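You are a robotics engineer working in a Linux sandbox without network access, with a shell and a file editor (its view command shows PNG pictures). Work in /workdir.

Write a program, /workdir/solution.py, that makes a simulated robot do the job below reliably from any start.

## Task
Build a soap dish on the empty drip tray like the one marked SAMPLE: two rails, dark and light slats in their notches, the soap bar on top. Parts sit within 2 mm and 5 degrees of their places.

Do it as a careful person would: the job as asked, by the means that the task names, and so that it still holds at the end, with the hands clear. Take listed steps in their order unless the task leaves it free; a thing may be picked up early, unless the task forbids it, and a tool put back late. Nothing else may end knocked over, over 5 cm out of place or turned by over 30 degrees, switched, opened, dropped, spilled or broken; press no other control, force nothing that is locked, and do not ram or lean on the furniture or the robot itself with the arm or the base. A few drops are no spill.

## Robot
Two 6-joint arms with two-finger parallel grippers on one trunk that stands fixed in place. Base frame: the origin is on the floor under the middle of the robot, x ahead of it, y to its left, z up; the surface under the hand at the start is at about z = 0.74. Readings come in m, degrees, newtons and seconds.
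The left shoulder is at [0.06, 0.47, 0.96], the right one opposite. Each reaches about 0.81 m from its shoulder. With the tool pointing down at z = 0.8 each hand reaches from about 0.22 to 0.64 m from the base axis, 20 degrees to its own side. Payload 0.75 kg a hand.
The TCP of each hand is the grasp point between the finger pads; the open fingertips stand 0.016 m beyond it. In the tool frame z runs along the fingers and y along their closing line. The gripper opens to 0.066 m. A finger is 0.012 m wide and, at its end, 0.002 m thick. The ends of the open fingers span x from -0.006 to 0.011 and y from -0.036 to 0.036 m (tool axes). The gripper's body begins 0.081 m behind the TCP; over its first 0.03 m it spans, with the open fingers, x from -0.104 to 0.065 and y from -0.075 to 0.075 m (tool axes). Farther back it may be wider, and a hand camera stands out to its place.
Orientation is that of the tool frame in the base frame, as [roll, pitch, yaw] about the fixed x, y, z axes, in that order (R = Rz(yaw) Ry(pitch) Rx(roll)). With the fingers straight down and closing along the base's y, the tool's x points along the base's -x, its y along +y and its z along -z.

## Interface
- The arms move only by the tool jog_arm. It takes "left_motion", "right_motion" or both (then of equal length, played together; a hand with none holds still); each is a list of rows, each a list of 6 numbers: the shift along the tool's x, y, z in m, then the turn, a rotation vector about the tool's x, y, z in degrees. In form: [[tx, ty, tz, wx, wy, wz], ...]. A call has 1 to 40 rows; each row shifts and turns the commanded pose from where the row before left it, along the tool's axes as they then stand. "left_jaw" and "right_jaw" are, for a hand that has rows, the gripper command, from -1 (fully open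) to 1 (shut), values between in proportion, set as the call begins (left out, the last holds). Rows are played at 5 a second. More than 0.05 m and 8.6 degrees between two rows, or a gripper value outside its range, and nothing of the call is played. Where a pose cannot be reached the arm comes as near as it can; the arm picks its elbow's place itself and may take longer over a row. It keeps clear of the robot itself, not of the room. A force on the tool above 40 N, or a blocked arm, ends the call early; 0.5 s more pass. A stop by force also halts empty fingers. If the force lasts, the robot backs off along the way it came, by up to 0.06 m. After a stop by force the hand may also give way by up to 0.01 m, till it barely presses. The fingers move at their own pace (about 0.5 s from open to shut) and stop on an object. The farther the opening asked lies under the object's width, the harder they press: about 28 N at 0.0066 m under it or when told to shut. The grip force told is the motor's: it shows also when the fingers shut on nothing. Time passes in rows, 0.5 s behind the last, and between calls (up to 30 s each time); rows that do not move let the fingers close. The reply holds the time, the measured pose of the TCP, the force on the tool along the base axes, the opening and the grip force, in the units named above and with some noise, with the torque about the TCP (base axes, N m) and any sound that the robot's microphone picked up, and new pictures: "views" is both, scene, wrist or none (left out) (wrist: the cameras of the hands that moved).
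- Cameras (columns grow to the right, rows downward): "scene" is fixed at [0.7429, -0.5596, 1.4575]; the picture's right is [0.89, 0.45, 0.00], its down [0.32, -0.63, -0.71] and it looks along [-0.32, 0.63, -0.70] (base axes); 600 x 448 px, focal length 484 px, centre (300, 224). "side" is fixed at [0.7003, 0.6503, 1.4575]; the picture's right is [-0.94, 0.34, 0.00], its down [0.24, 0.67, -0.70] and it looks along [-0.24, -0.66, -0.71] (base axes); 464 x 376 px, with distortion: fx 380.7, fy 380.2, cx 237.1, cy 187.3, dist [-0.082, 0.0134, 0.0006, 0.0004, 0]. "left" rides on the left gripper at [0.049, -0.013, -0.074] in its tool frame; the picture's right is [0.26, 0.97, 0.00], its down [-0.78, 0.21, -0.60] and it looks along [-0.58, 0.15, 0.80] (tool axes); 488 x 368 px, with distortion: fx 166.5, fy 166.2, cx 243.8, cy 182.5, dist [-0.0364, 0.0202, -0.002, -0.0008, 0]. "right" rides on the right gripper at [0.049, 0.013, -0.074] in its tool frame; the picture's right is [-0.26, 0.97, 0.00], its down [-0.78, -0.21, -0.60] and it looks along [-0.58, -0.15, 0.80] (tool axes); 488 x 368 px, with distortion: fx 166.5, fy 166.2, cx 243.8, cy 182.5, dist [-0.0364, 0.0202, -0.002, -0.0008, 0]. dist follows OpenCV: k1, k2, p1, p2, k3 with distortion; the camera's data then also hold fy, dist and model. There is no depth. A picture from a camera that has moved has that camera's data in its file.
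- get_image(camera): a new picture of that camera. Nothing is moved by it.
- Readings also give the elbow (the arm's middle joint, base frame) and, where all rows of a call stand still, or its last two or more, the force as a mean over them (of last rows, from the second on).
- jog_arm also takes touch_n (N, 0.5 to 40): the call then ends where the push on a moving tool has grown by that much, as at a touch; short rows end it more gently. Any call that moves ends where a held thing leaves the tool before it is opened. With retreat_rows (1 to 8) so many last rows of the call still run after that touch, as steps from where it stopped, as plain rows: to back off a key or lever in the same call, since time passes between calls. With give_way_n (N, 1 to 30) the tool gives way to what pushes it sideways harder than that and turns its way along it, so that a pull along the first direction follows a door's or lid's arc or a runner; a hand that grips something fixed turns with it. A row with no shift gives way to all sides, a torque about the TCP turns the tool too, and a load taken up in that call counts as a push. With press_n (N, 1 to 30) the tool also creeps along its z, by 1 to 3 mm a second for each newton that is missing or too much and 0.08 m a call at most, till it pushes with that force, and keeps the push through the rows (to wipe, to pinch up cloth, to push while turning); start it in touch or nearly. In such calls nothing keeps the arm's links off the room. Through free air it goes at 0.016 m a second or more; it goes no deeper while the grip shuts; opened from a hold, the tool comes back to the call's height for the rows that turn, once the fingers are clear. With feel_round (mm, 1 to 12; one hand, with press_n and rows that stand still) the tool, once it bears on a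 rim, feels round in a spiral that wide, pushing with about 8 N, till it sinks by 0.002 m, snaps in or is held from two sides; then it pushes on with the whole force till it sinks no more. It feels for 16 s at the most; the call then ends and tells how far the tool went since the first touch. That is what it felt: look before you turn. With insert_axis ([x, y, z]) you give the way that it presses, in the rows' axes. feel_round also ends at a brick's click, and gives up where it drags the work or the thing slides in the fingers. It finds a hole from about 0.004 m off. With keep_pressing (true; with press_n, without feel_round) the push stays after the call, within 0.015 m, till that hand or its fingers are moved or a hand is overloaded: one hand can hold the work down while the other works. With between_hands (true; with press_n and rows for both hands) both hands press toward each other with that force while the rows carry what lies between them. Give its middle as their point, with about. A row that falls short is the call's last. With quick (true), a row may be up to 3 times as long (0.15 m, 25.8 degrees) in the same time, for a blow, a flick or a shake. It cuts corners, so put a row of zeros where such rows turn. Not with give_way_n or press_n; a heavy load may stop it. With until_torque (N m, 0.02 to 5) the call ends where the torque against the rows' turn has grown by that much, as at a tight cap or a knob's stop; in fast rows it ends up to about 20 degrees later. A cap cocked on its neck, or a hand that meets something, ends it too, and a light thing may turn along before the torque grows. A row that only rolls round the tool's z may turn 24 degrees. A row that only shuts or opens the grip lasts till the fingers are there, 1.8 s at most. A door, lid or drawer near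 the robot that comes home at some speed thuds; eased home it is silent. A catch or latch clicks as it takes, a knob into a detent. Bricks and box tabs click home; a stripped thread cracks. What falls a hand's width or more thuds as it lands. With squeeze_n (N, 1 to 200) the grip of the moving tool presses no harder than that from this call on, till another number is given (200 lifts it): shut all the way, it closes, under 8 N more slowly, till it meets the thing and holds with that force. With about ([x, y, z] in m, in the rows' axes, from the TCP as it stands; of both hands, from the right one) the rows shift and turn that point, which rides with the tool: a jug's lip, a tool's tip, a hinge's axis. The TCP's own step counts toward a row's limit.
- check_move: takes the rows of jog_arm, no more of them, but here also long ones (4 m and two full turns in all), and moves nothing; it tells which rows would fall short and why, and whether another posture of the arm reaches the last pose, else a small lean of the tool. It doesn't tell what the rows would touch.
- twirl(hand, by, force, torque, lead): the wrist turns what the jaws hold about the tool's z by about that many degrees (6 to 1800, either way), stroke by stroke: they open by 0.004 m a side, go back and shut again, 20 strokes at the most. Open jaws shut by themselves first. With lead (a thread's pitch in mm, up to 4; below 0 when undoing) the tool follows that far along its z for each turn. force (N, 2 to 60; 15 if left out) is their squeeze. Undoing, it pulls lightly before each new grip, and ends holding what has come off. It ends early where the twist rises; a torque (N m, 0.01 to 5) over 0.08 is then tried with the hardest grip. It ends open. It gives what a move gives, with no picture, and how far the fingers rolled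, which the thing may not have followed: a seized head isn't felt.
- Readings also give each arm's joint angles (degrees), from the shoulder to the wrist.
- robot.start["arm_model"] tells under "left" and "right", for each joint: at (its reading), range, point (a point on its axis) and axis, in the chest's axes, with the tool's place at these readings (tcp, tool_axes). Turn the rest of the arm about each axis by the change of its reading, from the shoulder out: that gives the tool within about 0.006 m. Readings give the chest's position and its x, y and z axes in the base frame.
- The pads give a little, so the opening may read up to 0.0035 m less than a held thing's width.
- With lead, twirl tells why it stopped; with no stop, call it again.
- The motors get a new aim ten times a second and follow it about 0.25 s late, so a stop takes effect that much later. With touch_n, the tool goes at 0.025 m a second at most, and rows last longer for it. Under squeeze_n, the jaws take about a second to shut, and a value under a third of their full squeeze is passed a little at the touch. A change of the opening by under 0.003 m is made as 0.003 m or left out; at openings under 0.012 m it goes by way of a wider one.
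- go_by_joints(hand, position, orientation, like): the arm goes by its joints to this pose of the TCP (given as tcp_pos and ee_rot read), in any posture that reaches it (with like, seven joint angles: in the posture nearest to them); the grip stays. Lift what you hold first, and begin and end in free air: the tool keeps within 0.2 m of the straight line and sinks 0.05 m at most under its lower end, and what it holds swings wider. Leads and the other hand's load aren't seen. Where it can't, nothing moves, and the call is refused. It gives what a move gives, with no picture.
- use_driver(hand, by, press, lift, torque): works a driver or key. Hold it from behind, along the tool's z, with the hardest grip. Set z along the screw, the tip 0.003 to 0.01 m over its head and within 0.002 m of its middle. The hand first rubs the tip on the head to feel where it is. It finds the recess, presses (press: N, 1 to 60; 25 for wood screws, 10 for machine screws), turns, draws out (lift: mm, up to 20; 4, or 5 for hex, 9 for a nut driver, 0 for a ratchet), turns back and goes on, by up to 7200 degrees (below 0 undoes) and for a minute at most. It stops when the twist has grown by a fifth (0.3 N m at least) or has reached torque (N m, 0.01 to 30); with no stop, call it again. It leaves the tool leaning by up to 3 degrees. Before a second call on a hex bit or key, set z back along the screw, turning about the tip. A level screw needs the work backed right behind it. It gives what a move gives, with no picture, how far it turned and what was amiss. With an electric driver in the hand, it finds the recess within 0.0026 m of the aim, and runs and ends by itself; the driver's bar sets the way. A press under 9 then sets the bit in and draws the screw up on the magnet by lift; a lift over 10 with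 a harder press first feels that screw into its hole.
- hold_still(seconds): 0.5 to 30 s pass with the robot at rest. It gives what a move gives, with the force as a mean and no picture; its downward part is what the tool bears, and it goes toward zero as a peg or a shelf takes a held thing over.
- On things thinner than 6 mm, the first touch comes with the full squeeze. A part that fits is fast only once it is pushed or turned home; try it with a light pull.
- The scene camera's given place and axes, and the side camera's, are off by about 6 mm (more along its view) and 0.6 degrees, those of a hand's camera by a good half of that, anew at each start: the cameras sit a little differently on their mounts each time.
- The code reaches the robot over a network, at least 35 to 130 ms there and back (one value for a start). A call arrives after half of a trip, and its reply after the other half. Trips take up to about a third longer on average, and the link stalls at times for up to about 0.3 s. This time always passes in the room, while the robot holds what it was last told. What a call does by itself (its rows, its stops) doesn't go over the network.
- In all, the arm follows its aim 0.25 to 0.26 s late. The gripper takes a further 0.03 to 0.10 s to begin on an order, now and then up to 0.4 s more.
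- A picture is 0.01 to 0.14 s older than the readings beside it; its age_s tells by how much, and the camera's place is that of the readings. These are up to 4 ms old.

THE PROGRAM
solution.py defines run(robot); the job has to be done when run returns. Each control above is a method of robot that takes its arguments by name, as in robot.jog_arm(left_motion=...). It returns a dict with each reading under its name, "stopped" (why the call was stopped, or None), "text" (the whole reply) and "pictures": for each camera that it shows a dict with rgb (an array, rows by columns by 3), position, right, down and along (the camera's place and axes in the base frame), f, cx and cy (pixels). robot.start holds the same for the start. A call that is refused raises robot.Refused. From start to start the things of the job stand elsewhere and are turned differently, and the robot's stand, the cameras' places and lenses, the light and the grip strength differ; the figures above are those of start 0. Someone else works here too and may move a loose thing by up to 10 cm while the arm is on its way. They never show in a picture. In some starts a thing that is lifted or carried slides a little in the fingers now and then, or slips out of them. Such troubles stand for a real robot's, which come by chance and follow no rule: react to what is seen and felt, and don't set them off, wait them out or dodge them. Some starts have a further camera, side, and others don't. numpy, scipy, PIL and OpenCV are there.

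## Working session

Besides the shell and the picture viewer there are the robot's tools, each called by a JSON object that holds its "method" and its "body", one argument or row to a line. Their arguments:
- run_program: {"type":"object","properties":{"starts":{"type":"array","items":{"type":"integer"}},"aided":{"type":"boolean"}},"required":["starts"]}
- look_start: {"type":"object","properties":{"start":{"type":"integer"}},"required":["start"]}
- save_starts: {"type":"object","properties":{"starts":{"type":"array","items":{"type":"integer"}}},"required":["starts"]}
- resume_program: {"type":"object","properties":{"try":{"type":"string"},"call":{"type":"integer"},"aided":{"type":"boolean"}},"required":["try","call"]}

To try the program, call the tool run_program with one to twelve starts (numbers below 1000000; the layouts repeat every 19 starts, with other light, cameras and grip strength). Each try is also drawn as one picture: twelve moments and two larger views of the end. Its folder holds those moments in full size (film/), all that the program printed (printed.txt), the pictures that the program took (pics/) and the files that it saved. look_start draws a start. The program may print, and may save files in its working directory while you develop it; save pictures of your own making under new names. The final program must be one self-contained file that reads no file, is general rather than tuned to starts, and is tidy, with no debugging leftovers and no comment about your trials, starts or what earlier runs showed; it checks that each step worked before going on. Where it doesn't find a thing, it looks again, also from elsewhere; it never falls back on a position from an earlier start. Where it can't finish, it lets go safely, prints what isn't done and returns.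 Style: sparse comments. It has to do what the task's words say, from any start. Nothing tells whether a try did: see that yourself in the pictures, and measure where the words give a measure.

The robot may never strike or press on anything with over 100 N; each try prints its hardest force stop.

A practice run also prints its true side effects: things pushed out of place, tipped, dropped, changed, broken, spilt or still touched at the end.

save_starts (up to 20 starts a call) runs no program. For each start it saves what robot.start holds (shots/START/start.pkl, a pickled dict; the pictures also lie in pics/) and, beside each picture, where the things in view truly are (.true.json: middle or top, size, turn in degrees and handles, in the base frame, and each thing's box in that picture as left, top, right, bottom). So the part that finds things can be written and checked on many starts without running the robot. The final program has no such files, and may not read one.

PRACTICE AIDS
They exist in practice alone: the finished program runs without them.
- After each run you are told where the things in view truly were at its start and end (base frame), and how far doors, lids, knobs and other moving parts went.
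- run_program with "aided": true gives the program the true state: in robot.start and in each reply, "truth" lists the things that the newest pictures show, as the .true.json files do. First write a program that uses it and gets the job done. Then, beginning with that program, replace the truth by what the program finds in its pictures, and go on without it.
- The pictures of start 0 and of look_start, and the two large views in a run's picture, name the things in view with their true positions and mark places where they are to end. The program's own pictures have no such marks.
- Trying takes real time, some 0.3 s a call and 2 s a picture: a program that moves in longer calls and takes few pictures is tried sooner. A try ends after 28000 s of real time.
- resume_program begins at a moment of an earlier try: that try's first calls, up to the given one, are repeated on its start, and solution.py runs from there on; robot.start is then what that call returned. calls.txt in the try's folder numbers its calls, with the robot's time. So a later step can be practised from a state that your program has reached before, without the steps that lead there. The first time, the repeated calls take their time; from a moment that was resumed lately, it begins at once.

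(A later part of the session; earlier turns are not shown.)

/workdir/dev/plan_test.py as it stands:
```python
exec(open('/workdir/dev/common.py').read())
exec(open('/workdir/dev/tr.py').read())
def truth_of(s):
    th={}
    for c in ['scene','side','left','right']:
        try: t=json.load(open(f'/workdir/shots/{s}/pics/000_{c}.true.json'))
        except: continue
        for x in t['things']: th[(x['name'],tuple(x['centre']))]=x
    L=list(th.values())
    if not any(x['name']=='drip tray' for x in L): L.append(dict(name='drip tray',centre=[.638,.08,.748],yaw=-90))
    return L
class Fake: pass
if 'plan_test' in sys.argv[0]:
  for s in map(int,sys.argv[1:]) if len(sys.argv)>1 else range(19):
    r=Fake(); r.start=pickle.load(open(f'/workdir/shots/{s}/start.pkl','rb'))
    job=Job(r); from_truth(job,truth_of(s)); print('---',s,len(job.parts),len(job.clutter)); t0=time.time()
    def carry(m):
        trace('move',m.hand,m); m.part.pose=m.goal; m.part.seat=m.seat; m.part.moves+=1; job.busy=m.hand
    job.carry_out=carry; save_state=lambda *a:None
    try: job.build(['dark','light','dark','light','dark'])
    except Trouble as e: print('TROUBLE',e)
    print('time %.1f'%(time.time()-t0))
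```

```bash
cd /workdir && cat src/f_job.py
```

```text
# ---------------------------------------------------------------- the job

DEPTH = {RAIL: 6.5 * MM, SLAT: 7 * MM, SOAP: 11 * MM}
# Where along a part the fingers may hold it to set it in, with what each place costs.
HOLDS = {RAIL: {-54 * MM: 0}, SLAT: {0 * MM: 0, -7 * MM: 0.8, -14 * MM: 2.5}, SOAP: {-12 * MM: 0, -24 * MM: 1}}
PITCH = {RAIL: 7 * DEG, SLAT: 0.0, SOAP: 0.0}
LEANS = np.array([42, 38, 33, 27]) * DEG
PICK_ROLLS = np.array([0, 5, -5, 10, -10, 15, 20, 24, 28, 32, 36]) * DEG
TABLE_TOP = Box(np.array([1.0, 1.0, 0.1]), shift(z=TABLE - 0.1))
ON_TABLE = spread(1e3, 1e3, 0.5, 0.5, 0.3, 1e3)

Setting = namedtuple("Setting", "cost hand along lean goal roll seat")
Move = namedtuple("Move", "cost hand part start hold goal roll seat")


class Part:
    def __init__(self, kind, pose):
        self.kind, self.shape, self.pose = kind, SHAPES[kind], pose
        self.seat, self.moves = None, 0

    @property
    def box(self):
        return Box(self.shape.half, self.pose)


def opening_for(shape, spare):
    return min(2 * shape.half[1] + spare, OPEN)


def inward(hand, pose):
    """The sign of the roll that tips a part's top toward the hand's shoulder."""
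    return -np.sign(apply(inv(pose), shoulder(hand.side))[1])


def within_reach(hand, pose):
    away = (pose[:3, 3] - shoulder(hand.side)) * [1, 1, 0]
    return all(reachable(hand.joints(shift(*step) @ pose)) for step in (away / np.linalg.norm(away) * 4 * MM, (0, 0, 0.04)))


class Job:
    def __init__(self, robot):
        self.robot = robot
        self.hands = [Hand(robot, name) for name in SIDE]
        self.tray = None
        self.parts, self.clutter = [], []
        self.busy = None

    # ------------------------------------------------------------ planning

    def boxes(self, without=None):
        tray = [Box(TRAY.half, self.tray), Box(SURROUND.half, self.tray @ SURROUND_AT)]
        return [*STAND, *tray, *self.clutter, *(p.box for p in self.parts if p is not without)]

    def near(self, pose, without=None):
        """The shapes that may hide something at this pose."""
        things = [(p.shape, p.pose) for p in self.parts if p is not without]
        return [t for t in things if np.linalg.norm(t[1][:3, 3] - pose[:3, 3]) < 0.14]

    def room(self, tool, part, spare):
        """What is left between the opened hand and everything but the part, on its way down to this pose."""
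        poses, boxes = (tool, raised(tool, 12 * MM), raised(tool, 30 * MM)), self.boxes(part)
        return min(clearance(both_fingers(FINGER, opening_for(part.shape, spare)), poses, boxes),
                   clearance(PALM, poses, [TABLE_TOP, *boxes]) - 6 * MM)

    def best_pick(self, hand, part, pose, along, lean):
        """The cost, the part's pose seen from the better end, and the grasp; None if there is none."""
        found = []
        for start in ends(pose):
            for roll in PICK_ROLLS * inward(hand, start):
                hold = grasp(part.shape, along, DEPTH[part.shape], lean, roll)
                if within_reach(hand, start @ hold):
                    room = self.room(start @ hold, part, 16 * MM)
                    if room > 3 * MM:
                        found.append(((roll / (11 * DEG)) ** 2 + max(8 - room / MM, 0) * 0.4, start, hold))
                        break
        return min(found, key=lambda f: f[0], default=None)

    def settings(self, seats, shape):
        """All the ways to hold a part over these seats, each with the least roll that brings it within reach."""
        loose = [p.box for p in self.parts if not p.seat and p.pose[2, 3] < TABLE + 14 * MM] + self.clutter
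        points = hand_points(opening_for(shape, 10 * MM))
        for hand, seat, (along, penalty), lean in product(self.hands, seats, HOLDS[shape].items(), LEANS):
            hold = grasp(shape, along, DEPTH[shape], lean - PITCH[shape])
            for roll, goal in product(np.arange(0.1 if shape is SOAP else 10, 24, 1.5) * DEG, ends(self.tray @ seat.pose)):
                tool = goal @ tipped(shape, roll * inward(hand, goal)) @ hold
                if within_reach(hand, tool) and clearance(points, [tool], loose) > 4 * MM:
                    cost = max(roll / DEG - 10, 0) * 0.5 + penalty + 3 * abs(lean - 38 * DEG)
                    yield Setting(cost, hand, along, lean, goal, roll * inward(hand, goal), seat)
                    break

    def direct_moves(self, settings, part, pose):
        picks = {}
        for cost, hand, along, lean, goal, roll, seat in settings:
            if seat.kind == part.kind:
                if (hand, along, lean) not in picks:
                    picks[hand, along, lean] = self.best_pick(hand, part, pose, along, lean)
                pick = picks[hand, along, lean]
                if pick:
                    yield Move(cost + pick[0] + 0.3 * (hand is not self.busy), hand, part, *pick[1:], goal, roll, seat)

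    def free_spots(self, part):
        spots = [on_table(x, y, yaw, part.shape.half[2]) for x in np.arange(0.3, 0.53, 0.032)
                 for y in np.arange(-0.256, 0.26, 0.032) for yaw in np.array([-60, -30, 0, 30, 60]) * DEG]
        spots.sort(key=lambda spot: np.linalg.norm(spot[:3, 3] - part.pose[:3, 3]))
        outline, boxes = cloud(part.shape.corners / MM, 12), self.boxes(part)
        return [spot for spot in spots if clearance(outline, [spot], boxes) > 25 * MM]

    def staging_move(self, settings, part):
        """Takes a part to a spot on the table from where one of the best settings can take it on."""
        settings = sorted((s for s in settings if s.seat.kind == part.kind), key=lambda s: s.cost)[:4]
        picks, end = [], part.shape.half[0] - 12 * MM
        for hand, along, lean in product(self.hands, (0, -end / 2, -end), (15 * DEG, *LEANS)):
            pick = self.best_pick(hand, part, part.pose, along, lean)
            if pick:
                picks.append((pick[0] + 2 * abs(lean - 33 * DEG) - 10 * along, hand, *pick[1:], along, lean))
        spots = self.free_spots(part) if picks and settings else []
        for slack, (cost, hand, start, hold, along, lean) in product((1, 4), sorted(picks, key=lambda p: p[0])[:4]):
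            level = grasp(part.shape, along, DEPTH[part.shape], lean)
            for goal in (goal for spot in spots for goal in ends(spot)):
                if within_reach(hand, goal @ level) and self.room(goal @ level, part, 16 * MM) > 8 * MM:
                    for move in self.direct_moves(settings, part, goal):
                        if move.cost < settings[0].cost + slack:
                            return Move(cost + move.cost + 2.5 + 3 * part.moves, hand, part, start, hold, goal, 0.0, None)
        return None

    def choose(self, seats):
        parts = [p for p in self.parts if not p.seat and any(p.kind == seat.kind for seat in seats)]
        if not parts:
            raise Trouble(f"no {seats[0].kind} part is in sight")
        settings = list(self.settings(seats, parts[0].shape))
        moves = [move for part in parts for move in self.direct_moves(settings, part, part.pose)]
        if min((m.cost for m in moves), default=99) > min((s.cost for s in settings), default=0) + 2.5:
            moves += filter(None, (self.staging_move(settings, part) for part in parts))
        if not moves:
            raise Trouble(f"no {seats[0].kind} part can be reached")
        return min(moves, key=lambda move: move.cost)

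    # ------------------------------------------------------------ moving and looking

    def travel(self, hand, goal, opening=None, load=None):
        if self.busy not in (None, hand):
            self.park(self.busy)
        self.busy = hand
        points = hand_points(max(hand.gap, opening or 0))
        if load:
            points = np.concatenate([points, apply(inv(hand.hold), cloud(load.shape.corners / MM, 12))])
        hand.follow(route(hand, goal, points, [TABLE_TOP, *self.boxes(load)]), opening, rest=2)

    def park(self, hand):
        self.travel(hand, shift(0.29, 0.4 * hand.side, 0.98) @ facing(np.pi, 0))
        self.busy = None

    def see_tray(self, hand, view, first=False, load=None):
        others = [(SURROUND, self.tray @ SURROUND_AT), *self.near(self.tray)]
        pivot = inv(self.tray) @ view.pose
        fit = refine([view], TRAY, self.tray, self.tray, spread(5, 5, 5, 2, 2, 2), others, pivot)
        if first or fit.agree < 0.7:
            sigma = spread(6, 6, 5, 3.5, 3.5, 3.5) if first else spread(2, 2, 2, 1, 1, 1)
            fit = max(fit, locate([view], TRAY, self.tray, sigma, others, pivot, 4000 if first else 1200), key=lambda f: f.agree)
        if fit.agree > 0.5:
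            hand.learn(view, fit, self.tray, spread(0.2, 0.2, 0.2, 0.12, 0.12, 0.12))
        trace("tray", hand, view, fit)
        return fit.agree > 0.5

    def calibrate(self, hand):
        centre = self.tray[:3, 3]
        outward = np.arctan2(*(centre - shoulder(hand.side))[1::-1])
        for k, bearing in enumerate((-40, -85, 45)):
            way = outward + bearing * DEG * hand.side
            poses = [shift(*centre) @ shift(-d * np.cos(outward) - 0.09 * np.cos(way), -d * np.sin(outward) - 0.09 * np.sin(way), 0.08)
                     @ facing(way, 42 * DEG) for d in np.arange(0, 0.2, 0.01)]
            self.travel(hand, next(p for p in poses if hand.joints(p)[1] < 62 * DEG and reachable(hand.joints(p))), OPEN * 0.6)
            view = hand.look()
            if k == 0:
                hand.mount, agree = find_mount(view, hand.mount, hand.gap)
                trace("mount", hand, agree)
                hand.place(view)
            self.see_tray(hand, view, first=k == 0)

    def see_part(self, hand, part, sigma, tries=1200):
        view = hand.look()
        fit = locate([view], part.shape, part.pose, sigma, self.near(part.pose, part), tries=tries)
        trace("part", hand, view, fit, part)
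        if fit.agree < 0.5:
            raise Trouble(f"the {part.kind} part is not where it was seen")
        level = on_table(*fit.pose[:2, 3], heading(fit.pose), part.shape.half[2])
        part.pose = fit.pose
        if abs(fit.pose[2, 3] - level[2, 3]) < 7 * MM:
            free = refine([view], part.shape, fit.pose, fit.pose, spread(5, 5, 5, 4, 4, 4), self.near(part.pose, part), reaches=(1.0, 1.0))
            seen = hand.learn(view, free, level, ON_TABLE)
            part.pose = on_table(*seen[:2, 3], heading(seen), part.shape.half[2])
            trace("learn", hand, free, level)

    def see_held(self, hand, part, tray=False):
        """Measures how the part sits in the fingers; they fix all but its slide and its pitch."""
        view = hand.look()
        part.pose = hand.pose @ inv(hand.hold)
        if tray:
            self.see_tray(hand, view)
        tip = apply(hand.hold, TIP)
        square = grasp(part.shape, tip[0], part.shape.half[2] - tip[2], np.arctan2(hand.hold[0, 2], -hand.hold[2, 2]))
        fit = locate([view], part.shape, hand.pose @ inv(square), spread(2.5, 0.5, 2, 0.7, 4, 0.7),
                     self.near(part.pose, part), shift(*tip), 500)
        trace("held", hand, view, fit, part)
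        if fit.agree < 0.45:
            raise Trouble(f"the {part.kind} part is not seen in the fingers")
        part.pose, hand.hold = fit.pose, inv(fit.pose) @ hand.pose

    # ------------------------------------------------------------ handling

    def pick(self, move):
        hand, part, hold = move.hand, move.part, move.hold
        part.pose = move.start
        part.moves += 1
        self.travel(hand, raised(part.pose @ hold, 40 * MM), opening_for(part.shape, 16 * MM))
        self.see_part(hand, part, spread(6, 6, 2, 0.7, 0.7, 3))
        hand.settle(raised(part.pose @ hold, 15 * MM), (3, 2, 3), step=8 * MM)
        self.see_part(hand, part, spread(2, 2, 1.5, 0.5, 0.5, 1), 500)
        hand.settle(part.pose @ hold, (1.8, 1.8, 1.2))
        trace("down", hand, part.pose @ hold)
        hand.grip(0)
        trace("shut", hand, part.pose @ hold)
        hand.hold = inv(part.pose) @ hand.pose
        if abs(hand.gap + 1 * MM - 2 * part.shape.half[1]) > 3 * MM:
            raise Trouble(f"the fingers missed the {part.kind} part")
        hand.go(raised(hand.pose, 30 * MM), step=10 * MM)
        self.see_held(hand, part)

    def release(self, hand, part):
        hand.relax()
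        hand.grip(opening_for(part.shape, 10 * MM if part.shape is not SOAP else OPEN))
        hand.hold = None
        hand.go(raised(hand.pose, 12 * MM), raised(hand.pose, 35 * MM), step=8 * MM)

    def put_down(self, move):
        hand, part = move.hand, move.part
        self.travel(hand, raised(move.goal, 25 * MM) @ hand.hold, load=part)
        self.see_held(hand, part)
        hand.settle(raised(move.goal, 6 * MM) @ hand.hold, (4, 4, 2), step=8 * MM)
        hand.go(raised(move.goal, -2.5 * MM) @ hand.hold)
        part.pose = on_table(*(hand.pose @ inv(hand.hold))[:2, 3], heading(move.goal), part.shape.half[2])
        self.release(hand, part)

    def offset(self, move, x, y, z, pitch=0.0):
        """The tool's pose with the gripped spot that far (mm) from its place; y leads away from the lower edge."""
        tip = shift(*apply(move.hand.hold, TIP))
        return (move.goal @ shift(x * MM, y * MM * np.sign(move.roll), z * MM) @ tipped(move.part.shape, move.roll)
                @ tip @ turn("y", pitch) @ inv(tip) @ move.hand.hold)

    def offset_now(self, move):
        tip = [apply(inv(move.goal) @ tool, TIP) for tool in (move.hand.pose, self.offset(move, 0, 0, 0))]
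        return (tip[0] - tip[1]) / MM * [1, np.sign(move.roll), 1]

    def hover(self, move, x, y, z):
        hand, part, pitch = move.hand, move.part, PITCH[move.part.shape]
        self.travel(hand, self.offset(move, x, y, z + 18, pitch), load=part)
        self.see_held(hand, part, tray=True)
        hand.settle(self.offset(move, x, y, z + 3, pitch), (2.5, 2.5, 2.5), step=6 * MM)
        self.see_held(hand, part, tray=True)
        hand.settle(self.offset(move, x, y, z, pitch), (2, 1.5, 2))

    def set_rail(self, move):
        """The far end dips into the groove and finds its wall and its end; then the rest follows."""
        hand = move.hand
        self.hover(move, -1.5, 2.5, 28)
        for steps in ([(-1.5, 2.5, 20), (-1.5, -1.5, 17), (-1.5, 0.5, 13.5)], [(3, 1.5, 12.5), (3, 1.5, 6), (1, 0, 2), (0.5, 0.8, -2)]):
            hand.go(*(self.offset(move, *step, PITCH[RAIL]) for step in steps), step=2 * MM)
            trace("step", hand, self, move)

    def set_slat(self, move):
        """The lower edge finds the notches' wall; then the slat slides along them till it drops over the rails."""
        hand = move.hand
        self.hover(move, 0, 2.5, 14)
        hand.go(self.offset(move, 0, 2.5, 6), step=2 * MM)
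        for x, y in ((0, 2.5), (0, -2.5), (0, 0), (5, 0), (-5, 0), (0, -2.5), (7, 0), (-7, 0), (0, 2.5), (0, -4), (0, 0)):
            trace("step", hand, self, move)
            z = self.offset_now(move)[2]
            if z < 1.0:
                break
            hand.go(self.offset(move, x, y, z - 3.5), step=2 * MM)
        hand.go(self.offset(move, 0, 0.3, -3), step=2 * MM)
        trace("step", hand, self, move)

    def set_soap(self, move):
        hand = move.hand
        self.hover(move, 0, 0, 5)
        hand.settle(self.offset(move, 0, 0, 1.5), (0.7, 0.7, 1.5), tries=12)
        trace("step", hand, self, move)

    def see_seated(self, hand, part, pose):
        view = hand.look()
        part.pose = pose
        self.see_tray(hand, view)
        fit = locate([view], part.shape, pose, spread(2, 1.5, 3, 2, 3, 2), self.near(pose, part))
        trace("part", hand, view, fit, part)
        part.pose = fit.pose
        tips = part.shape.half * [[1, 0, 1], [-1, 0, 1]]
        return fit.agree > 0.5 and abs(apply(inv(pose) @ fit.pose, tips) - tips).max() < 2.5 * MM

    def carry_out(self, move):
        trace("move", move.hand, move)
        self.pick(move)
        if not move.seat:
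            return self.put_down(move)
        {RAIL: self.set_rail, SLAT: self.set_slat, SOAP: self.set_soap}[move.part.shape](move)
        self.release(move.hand, move.part)
        if self.see_seated(move.hand, move.part, move.goal):
            move.part.seat = move.seat
        else:
            raise Trouble("not seated")

    def build(self, pattern):
        for seats in stages(pattern):
            while True:
                empty = [seat for seat in seats if not any(p.seat and np.allclose(p.seat.pose, seat.pose) for p in self.parts)]
                if not empty:
                    break
                self.carry_out(self.choose(empty))
                trace("state", self)
```

```bash
cd /workdir && cat dev/tr.py dev/x4.py dev/build.sh dev/vw.py dev/t6.py
```

```text
import pickle, time
np.set_printoptions(precision=1, suppress=True, linewidth=170)
U = np.array([1e3] * 3 + [1 / DEG] * 3)
COUNT = [0]; LAGS = []; JOB = []; CALLS = [0]; LAST = [None]
NAMES = {RAIL: 'RAIL', SLAT: 'SLAT', SOAP: 'SOAP', TRAY: 'TRAY'}
def snap(tag, view, items):
    COUNT[0] += 1
    d = dict(tag=tag, rgb=view.rgb, f=view.f, c=view.c, k=view.k, pose=view.pose, given=view.given, blocked=np.packbits(view.blocked),
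             items=[(NAMES[s], T) for s, T in items if s in NAMES])
    pickle.dump(d, open('v%03d.pkl' % COUNT[0], 'wb'))
    return 'v%03d' % COUNT[0]
def watch(robot):
    inner = robot.jog_arm
    class R:
        start = robot.start; Refused = robot.Refused
        def __getattr__(self, n):
            f = getattr(robot, n)
            def g(*a, **k):
                CALLS[0] += 1; LAST[0] = f(*a, **k); return LAST[0]
            return g
    return R()
def trace(tag, hand=None, *a):
    if tag == 'tray':
        view, fit = a
        print('  tray', hand.name, 'agree %.2f' % fit.agree, 'err', hand.error[:6] / DEG, hand.error[6:9] / MM, round(hand.error[9] / DEG, 2), snap(tag, view, [(TRAY, JOB[0].tray)]))
    elif tag in ('part', 'held'):
        view, fit, part = a
        h = inv(fit.pose) @ hand.pose
        print('  ' + tag, part.kind, 'agree %.2f' % fit.agree, 'change', log(inv(part.pose) @ fit.pose) * U, 'z %.1f' % ((fit.pose[2, 3] - TABLE) / MM), 'tip', apply(h, TIP) / MM, 'lean %.1f' % (np.arctan2(h[0, 2], -h[2, 2]) / DEG),
              snap(tag, view, [(part.shape, fit.pose)]))
    elif tag == 'learn':
        print('    learn', log(inv(a[1]) @ a[0].pose) * U, 'err', hand.error[:6] / DEG, hand.error[6:9] / MM)
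    elif tag in ('down', 'shut'):
        print('  ' + tag, 'miss', (hand.pose[:3, 3] - a[0][:3, 3]) / MM, 'F', hand.force, 'gap %.1f' % (hand.gap / MM))
    elif tag == 'lag':
        LAGS.append(dict(hand=hand.name, path=np.array(a[0]), way=a[1], c=solve(hand.side, a[2][-1]), q=hand.q, held=hand.hold is not None, trim=hand.trim.copy(), caller=__import__('sys')._getframe(3).f_code.co_name))
    elif tag == 'step':
        print('  step', a[0].offset_now(a[1]), 'F', hand.force)
    elif tag == 'move':
        m = a[0]; tip = apply(m.hold, TIP)
        print('MOVE call', CALLS[0], 't', LAST[0] and LAST[0]['t'], m.part.kind, m.start[:2, 3] / MM, hand.name, 'cost %.1f' % m.cost, 'along %.0f' % (tip[0] / MM), 'lean %.0f' % (np.arcsin(m.hold[0, 2]) / DEG), 'pickroll %.0f' % (np.arcsin(m.hold[2, 1]) / DEG),
              'SEAT' if m.seat else 'STAGE', m.goal[:2, 3] / MM, 'yaw %.0f' % (heading(m.goal) / DEG), 'roll %.1f' % (m.roll / DEG))
    elif tag == 'state':
        save_state(hand, 'state%03d.pkl' % CALLS[0]); pickle.dump(LAGS, open('lags.pkl', 'wb'))
    else:
        print(tag, getattr(hand, 'name', hand), *a)
def from_truth(job, truth):
    JOB.append(job)
    for t in truth:
        n = t['name']; T = frame(rot('z', t['yaw'] * DEG), t['centre'])
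        if n == 'drip tray': job.tray = T
        elif 'rail' in n: job.parts.append(Part('rail', T))
        elif 'slat' in n: job.parts.append(Part(n.split()[0], T))
        elif 'soap bar' in n: job.parts.append(Part('soap', T))
        else: job.clutter.append(Box(np.array(t['size']) / 2, T))
def save_state(job, fn='state.pkl'):
    rest = {k: v for k, v in job.__dict__.items() if k not in ('robot', 'hands', 'parts', 'clutter', 'busy', 'views', 'fixed')}
    pickle.dump(dict(rest=rest, calls=CALLS[0], busy=job.busy and job.busy.name, parts=[{k: (tuple(v) if k == 'seat' and v else v) for k, v in p.__dict__.items() if k != 'shape'} for p in job.parts], clutter=[tuple(c) for c in job.clutter],
                     hands=[{k: v for k, v in h.__dict__.items() if k != 'robot'} for h in job.hands]), open(fn, 'wb'))
def load_state(robot, fn):
    d = pickle.load(open(fn, 'rb')); job = Job.__new__(Job); JOB.append(job); job.robot = robot
    job.__dict__.update(d['rest']); job.clutter = [Box(*c) for c in d['clutter']]; job.parts = []; CALLS[0] = d['calls']
    for p in d['parts']:
        P = Part(p['kind'], p['pose']); P.__dict__.update(p); P.seat = P.seat and Seat(*P.seat); job.parts.append(P)
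    job.hands = []
    for h in d['hands']:
        H = Hand.__new__(Hand); H.__dict__.update(h); H.robot = robot; job.hands.append(H)
    job.busy = next((h for h in job.hands if h.name == d['busy']), None)
    return job


def run(robot):
    robot = watch(robot)
    job = Job(robot); from_truth(job, robot.start['truth'])
    left, right = job.hands
    try:
        job.park(right)
        job.calibrate(left)
        job.calibrate(right)
        trace('state', job)
        job.build(['dark', 'light', 'dark', 'light', 'dark'])
        job.park(job.busy)
    except Trouble as e:
        print('TROUBLE', e)
    trace('state', job)
#!/bin/bash
cd /workdir; cat src/[a-z]_*.py "$@" > solution.py; python -c "import ast;ast.parse(open('solution.py').read())"
# usage: vw.py run_dir n n n ... [-s scale] [-c cols] [-b x0,y0,x1,y1] [-r raw]
exec(open('/workdir/dev/common.py').read())
import argparse
def loadview(fn):
    d=pickle.load(open(fn,'rb'))
    v=View(dict(right=[1,0,0],down=[0,1,0],along=[0,0,1],position=[0,0,0],rgb=d['rgb'],f=d['f'][0],fy=d['f'][1],cx=d['c'][0],cy=d['c'][1],dist=d['k']))
    v.pose=d['pose']; v.given=d['given']; v.blocked=np.unpackbits(d['blocked'])[:v.blocked.size].reshape(v.blocked.shape).copy()
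    return v,[(globals()[s],T) for s,T in d['items']],d
if __name__=='__main__' and 'vw.py' in sys.argv[0]:
    ap=argparse.ArgumentParser(); ap.add_argument('run'); ap.add_argument('n',nargs='+',type=int); ap.add_argument('-s',type=int,default=1); ap.add_argument('-c',type=int,default=3); ap.add_argument('-b'); ap.add_argument('-r',action='store_true')
    a=ap.parse_args(); ims=[]
    for n in a.n:
        v,items,d=loadview(f'{a.run}/v{n:03d}.pkl'); im=draw(v,[] if a.r else items,a.s,a.b and list(map(int,a.b.split(',')))).copy()
        cv2.putText(im,f'{n} {d["tag"]}',(4,14),0,.5,(255,255,255)); ims.append(im)
    montage(ims,min(a.c,len(ims)))
exec(open('/workdir/dev/common.py').read())
exec(open('/workdir/dev/plan_test.py').read())
R={}
for s in map(int,sys.argv[2:]):
    st=pickle.load(open(f'shots/{s}/start.pkl','rb')); th=truth_of(s)
    for c in ('scene','side'):
        if c not in st['pictures']: continue
        v=View(st['pictures'][c]); t0=time.time()
        f=find_tray(v); t1=time.time(); sm=find_sample(v); bo=find_bottles(v); t2=time.time(); P=find_parts(v); t3=time.time()
        t=[x for x in th if x['name']=='drip tray'][0]
        print(s,c,'tray %.2f %.2f'%(f.agree,tray_merit(v,f.pose[None])[0]),(f.pose[:2,3]-t['centre'][:2])/MM,'%.1f'%(wrap(heading(f.pose)+np.pi/2,np.pi)/DEG),'| sample',sm and ('%.2f'%sm.merit,sm.pose[:2,3]/MM,round(heading(sm.pose)/DEG),np.array([np.median(x) if x else 9 for x in slat_tones(v,sm.pose)])),
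          '| bottles',[(round(float(b.merit),2),((b.pose[:2,3]-t['centre'][:2])/MM).round().astype(int).tolist()) for b in bo],'t %.1f %.1f %.1f'%(t1-t0,t2-t1,t3-t2),flush=True)
        R[s,c]=(tuple(f),sm and tuple(sm),[tuple(b) for b in bo],[tuple(p) for p in P])
pickle.dump(R,open(f'/tmp/det{sys.argv[1]}.pkl','wb'))
```

```bash
cd /workdir && cat dev/common.py dev/plan_test.py dev/t7.py dev/t8.py; cat runs/013/printed.txt 2>/dev/null | head -60; ls runs/013 runs/013/* | head -40
```

```text
import sys,pickle,json,time,glob,os
for f in sorted(glob.glob('/workdir/src/[a-z]_*.py')): exec(compile(open(f).read(),f,'exec'))
np.set_printoptions(precision=2,suppress=True,linewidth=170)
U=np.array([1e3]*3+[1/DEG]*3)
def draw(v,items,sc=2,box=None,mask=False):
    im=(255*(v.rgb[...,::-1]/255.)**0.8).astype(np.uint8)
    if mask: im[...,0]=np.where(v.blocked>0,np.minimum(im[...,0].astype(int)+70,255),im[...,0])
    im=cv2.resize(im,None,fx=sc,fy=sc,interpolation=cv2.INTER_CUBIC).copy()
    for i,(sh,T) in enumerate(items):
        P,_=visible(v,sh,T,[x for k,x in enumerate(items) if k!=i],2)
        for u in v.project(apply(T,P)): cv2.circle(im,tuple(((u+.5)*sc-.5).round().astype(int)),0 if sc<3 else 1,[(0,0,255),(0,255,255),(255,0,255),(0,255,0)][i%4],-1)
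    return im if box is None else im[box[1]*sc:box[3]*sc,box[0]*sc:box[2]*sc]
def montage(ims,cols,fn='/workdir/dev/z.png'):
    H=max(i.shape[0] for i in ims);W=max(i.shape[1] for i in ims); rows=(len(ims)+cols-1)//cols
    M=np.zeros((rows*H,cols*W,3),np.uint8)
    for k,i in enumerate(ims): M[k//cols*H:k//cols*H+i.shape[0],k%cols*W:k%cols*W+i.shape[1]]=i
    cv2.imwrite(fn,M)
def readpose(r,h): return frame(Rotation.from_euler('xyz',r[h+'_ee_rot'],degrees=True).as_matrix(),r[h+'_tcp_pos'])
exec(open('/workdir/dev/common.py').read())
exec(open('/workdir/dev/tr.py').read())
def truth_of(s):
    th={}
    for c in ['scene','side','left','right']:
        try: t=json.load(open(f'/workdir/shots/{s}/pics/000_{c}.true.json'))
        except: continue
        for x in t['things']: th[(x['name'],tuple(x['centre']))]=x
    L=list(th.values())
    if not any(x['name']=='drip tray' for x in L): L.append(dict(name='drip tray',centre=[.638,.08,.748],yaw=-90))
    return L
class Fake: pass
if 'plan_test' in sys.argv[0]:
  for s in map(int,sys.argv[1:]) if len(sys.argv)>1 else range(19):
    r=Fake(); r.start=pickle.load(open(f'/workdir/shots/{s}/start.pkl','rb'))
    job=Job(r); from_truth(job,truth_of(s)); print('---',s,len(job.parts),len(job.clutter)); t0=time.time()
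    def carry(m):
        trace('move',m.hand,m); m.part.pose=m.goal; m.part.seat=m.seat; m.part.moves+=1; job.busy=m.hand
    job.carry_out=carry; save_state=lambda *a:None
    try: job.build(['dark','light','dark','light','dark'])
    except Trouble as e: print('TROUBLE',e)
    print('time %.1f'%(time.time()-t0))
exec(open('/workdir/dev/common.py').read())
exec(open('/workdir/dev/plan_test.py').read())
np.set_printoptions(precision=2)
R={**pickle.load(open('/tmp/deta.pkl','rb')),**pickle.load(open('/tmp/detb.pkl','rb'))}
good=[];bad=[]
for (s,c),(f,sm,bo,P) in sorted(R.items()):
    th=truth_of(s); t=[x for x in th if x['name']=='drip tray'][0]; off=f[0][:2,3]-t['centre'][:2]
    parts=[('rail' if 'rail' in x['name'] else 'soap' if 'soap' in x['name'] else x['name'].split()[0],np.array(x['centre'][:2]),x['yaw']*DEG) for x in th if any(k in x['name'] for k in ('rail','slat','soap bar'))]
    P=sorted(P,key=lambda p:-p[0]); K=[]
    for p in P:
        out=cloud(SHAPES[p[1]].corners/MM*[1,.5,.5],6)
        if clearance(out,[p[2]],[Box(SHAPES[k[1]].half,k[2]) for k in K])>0: K.append(p)
    line=[];used=set()
    for m,k,T in K:
        d=[np.linalg.norm(T[:2,3]-off-q[1]) for q in parts]; i=int(np.argmin(d))
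        if d[i]<.02 and parts[i][0]==k and abs(wrap(heading(T)-parts[i][2],np.pi))<8*DEG: used.add(i); good.append((m,d[i]/MM,wrap(heading(T)-parts[i][2],np.pi)/DEG)); line+=['ok %s %.2f'%(k,m)] if m<1.3 else []
        else:
            bad.append(m); line+=['BAD %s %.2f (%.0f,%.0f) d%.0f %s'%(k,m,*(T[:2,3]-off)/MM,d[i]/MM,parts[i][0])] if m>.85 else []
    print(s,c,line,'MISSED',[(q[0],q[1]) for i,q in enumerate(parts) if i not in used] or '')
good=np.array(good); print(np.percentile(good,[0,5,50,95,100],axis=0).T, np.percentile(bad,[50,90,99,100]))
exec(open('/workdir/dev/common.py').read())
exec(open('/workdir/dev/plan_test.py').read())
import collections
np.set_printoptions(precision=2)
R={**pickle.load(open('/tmp/deta.pkl','rb')),**pickle.load(open('/tmp/detb.pkl','rb'))}
S=collections.defaultdict(list); TR={}
for (s,c),(f,sm,bo,P) in sorted(R.items()):
    st=pickle.load(open(f'shots/{s}/start.pkl','rb')); v=View(st['pictures'][c]); th=truth_of(s)
    th=[x for x in th if x['name']!='drip tray' or s!=9]
    items=[('rail' if 'rail' in x['name'] else 'soap' if 'soap' in x['name'] else x['name'].split()[0],frame(rot('z',x['yaw']*DEG),x['centre'])) for x in th if any(k in x['name'] for k in ('rail','slat','soap bar'))]
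    # register the camera from the good detections
    t=[x for x in truth_of(s) if x['name']=='drip tray'][0]; off=f[0][:2,3]-t['centre'][:2]
    A=[f[0][:3,3]];B=[np.array(t['centre'])]
    for k,T in items:
        m=[p for p in P if p[1]==k and p[0]>1.4 and np.linalg.norm(p[2][:2,3]-off-T[:2,3])<.02]
        if m: A.append(max(m,key=lambda p:p[0])[2][:3,3]); B.append(T[:3,3])
    uv=v.project(np.array(A)); B=np.array(B); g=v.given
    def res(x): v.pose=g@exp(x); return np.r_[(v.project(B)-uv).ravel()/.5,x/spread(6,6,9,.6,.6,.6)]
    res(least_squares(res,np.zeros(6),loss='soft_l1',x_scale=1e-3).x); TR[s,c]=v.pose
    for k,T in items:
        sh=SHAPES[k]; eye=apply(inv(T),v.pose[:3,3]); sgn=np.sign(eye[1])
        if not v.shows(v.project(T[None,:3,3]))[0]: continue
        S[k+' top'].append(colour_of(v,sh,T))
        if abs(eye[1])/np.linalg.norm(eye)>.4:
            S[k+' side'].append(v.tone[v.index(v.project(apply(T,lattice(sh.half*[.8,0,.3],(12,1,3))+[0,sgn*sh.half[1],0])))].mean(0))
            S[k+' shadow'].append(v.tone[v.index(v.project(apply(T,lattice(sh.half*[.8,0,0],(12,1,1))+[0,sgn*(sh.half[1]+.005),-sh.half[2]])))].mean(0))
pickle.dump(TR,open('dev/true_cams.pkl','wb'))
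for k,x in sorted(S.items()): print(k,len(x),np.percentile(np.array(x),[3,25,50,75,97],axis=0).T.round(2).tolist())ls: cannot access 'runs/013': No such file or directory
ls: cannot access 'runs/013/*': No such file or directory
```

View /workdir/start0/pics/000_scene.png

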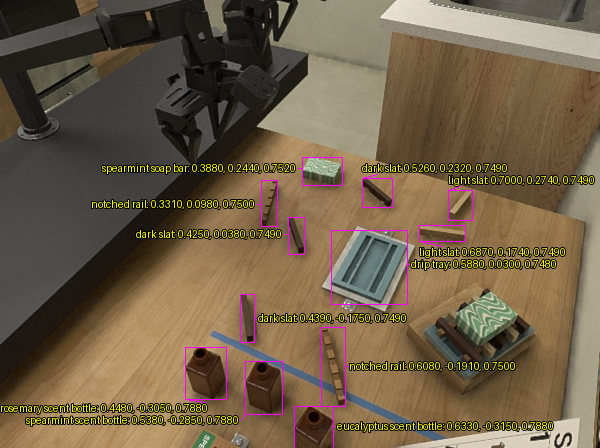

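```bash
cd /workdir && ls runs; d=$(ls -d runs/*013*); ls $d | head -50; cat $d/printed.txt | head -60; tail -30 $d/calls.txt
```

```text
002_start0
003_start0
004_start0
005_start0
005_start1
005_start2
006_start0
007_start0
008_start0
009_start0
010_start0
011_start0
012_start0
013_start0
calls.txt
film
film.png
lags.pkl
pics
printed.txt
solution.py
state014.pkl
state036.pkl
v001.pkl
v002.pkl
v003.pkl
v004.pkl
v005.pkl
v006.pkl
v007.pkl
v008.pkl
v009.pkl
v010.pkl
v011.pkl
v012.pkl
v013.pkl
v014.pkl
v015.pkl
mount left 1.0
  tray left agree 0.65 err [ 0.  -0.2 -0.1  1.8 -1.2  3.1] [-0.2 -2.6  0.9] -0.0 v001
  tray left agree 0.75 err [-0.5 -0.4 -0.2  0.7  0.   2.8] [ 1.2 -8.5  2.2] 0.19 v002
  tray left agree 0.55 err [-0.1 -0.5 -0.5  0.9 -0.1  3.8] [ 1.1 -2.6  0.1] 0.04 v003
mount right 1.0
  tray right agree 0.82 err [-0.3 -0.1 -0.1  1.1  1.5 -1.7] [ 4.4 -1.3  0.7] -0.1 v004
  tray right agree 0.91 err [-0.1 -0.2 -0.1  0.9  1.7 -1.2] [ 7.3 -3.2  1.2] -0.04 v005
  tray right agree 0.84 err [-0.1 -0.1 -0.1  1.2  1.4 -1.3] [ 6.4 -3.8  1.2] -0.03 v006
MOVE call 14 t 50.8 rail [331.  98.] right cost 0.0 along -54 lean 38 pickroll 0 SEAT [561.  30.] yaw 90 roll -10.0
  part rail agree 0.82 change [-1.4  0.3 -0.5  0.1  0.  -0.3] z 9.5 tip [-52.5  -3.2  49. ] lean 38.2 v007
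    learn [ 0.1  0.1 -0.8  0.8 -0.1 -0. ] err [-0.1 -0.1 -0.1  1.2  1.4 -1.3] [ 6.2 -3.6  1.1]
  part rail agree 0.84 change [-0.6  0.1 -0.4 -0.  -0.1  0.1] z 9.6 tip [-54.2  -0.1  18.9] lean 37.8 v008
    learn [ 0.3  0.1 -0.8 -0.2 -0.7 -0. ] err [-0.1 -0.1 -0.1  1.2  1.4 -1.3] [ 6.2 -3.6  1.2]
  down miss [0.  0.5 0.4] F [ -8.3 -10.5   3.2] gap 25.8
  shut miss [0.2 0.7 0.4] F [-3.6 -4.7  3.3] gap 9.1
  held rail agree 0.84 change [-0.1 -0.1 -0.5 -0.   0.   0.2] z 45.0 tip [-53.2  -0.1   4.4] lean 38.1 v009
  tray right agree 0.88 err [-0.1 -0.  -0.2  1.   1.5 -1.3] [ 6.3 -3.   0.5] -0.03 v010
  held rail agree 0.88 change [ 0.7  0.8 -1.7  0.2 -0.4  0.1] z 54.2 tip [-53.1  -0.1   4.8] lean 37.6 v011
  tray right agree 0.96 err [-0.1 -0.1 -0.1  1.3  1.4 -1.1] [ 7.3 -4.1  1.6] -0.03 v012
  held rail agree 0.73 change [-0.8 -1.9  1.9 -0.1 -0.4 -0.5] z 46.0 tip [-53.2  -0.1   5.1] lean 37.4 v013
  step [-2.4 -0.5 14. ] F [-17.  -10.9   3. ]
  step [0.8 3.3 0.7] F [-16.7 -13.3   4.8]
  tray right agree 0.86 err [-0.1 -0.1 -0.1  1.3  1.5 -1.1] [ 7.3 -4.3  1.7] -0.02 v014
  part rail agree 1.00 change [ 1.4 -1.7  2.3 -0.8 -0.4 -0.3] z 19.3 tip [-50.7   0.5  45. ] lean 31.0 v015
TROUBLE not seated
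7 23.5 s jog_arm
8 30.6 s jog_arm
9 36.2 s jog_arm
10 37.0 s jog_arm
11 41.0 s jog_arm
12 41.8 s jog_arm
13 49.9 s jog_arm
14 50.8 s jog_arm
15 59.9 s jog_arm
16 60.7 s jog_arm
17 62.6 s jog_arm
18 63.8 s jog_arm
19 64.7 s jog_arm
20 66.6 s jog_arm
21 67.8 s jog_arm
22 69.1 s jog_arm
23 70.5 s jog_arm
24 72.2 s jog_arm
25 73.0 s jog_arm
26 76.7 s jog_arm
27 77.5 s jog_arm
28 79.1 s jog_arm
29 79.9 s jog_arm
30 81.7 s jog_arm
31 84.7 s jog_arm
32 88.3 s jog_arm
33 89.3 s jog_arm
34 90.8 s jog_arm
35 92.8 s jog_arm
36 93.6 s jog_arm
```

```bash
cd /workdir && python dev/vw.py runs/013_start0 1 2 3 4 5 6 12 14 15 -c 3
```

```text
(no output)
```

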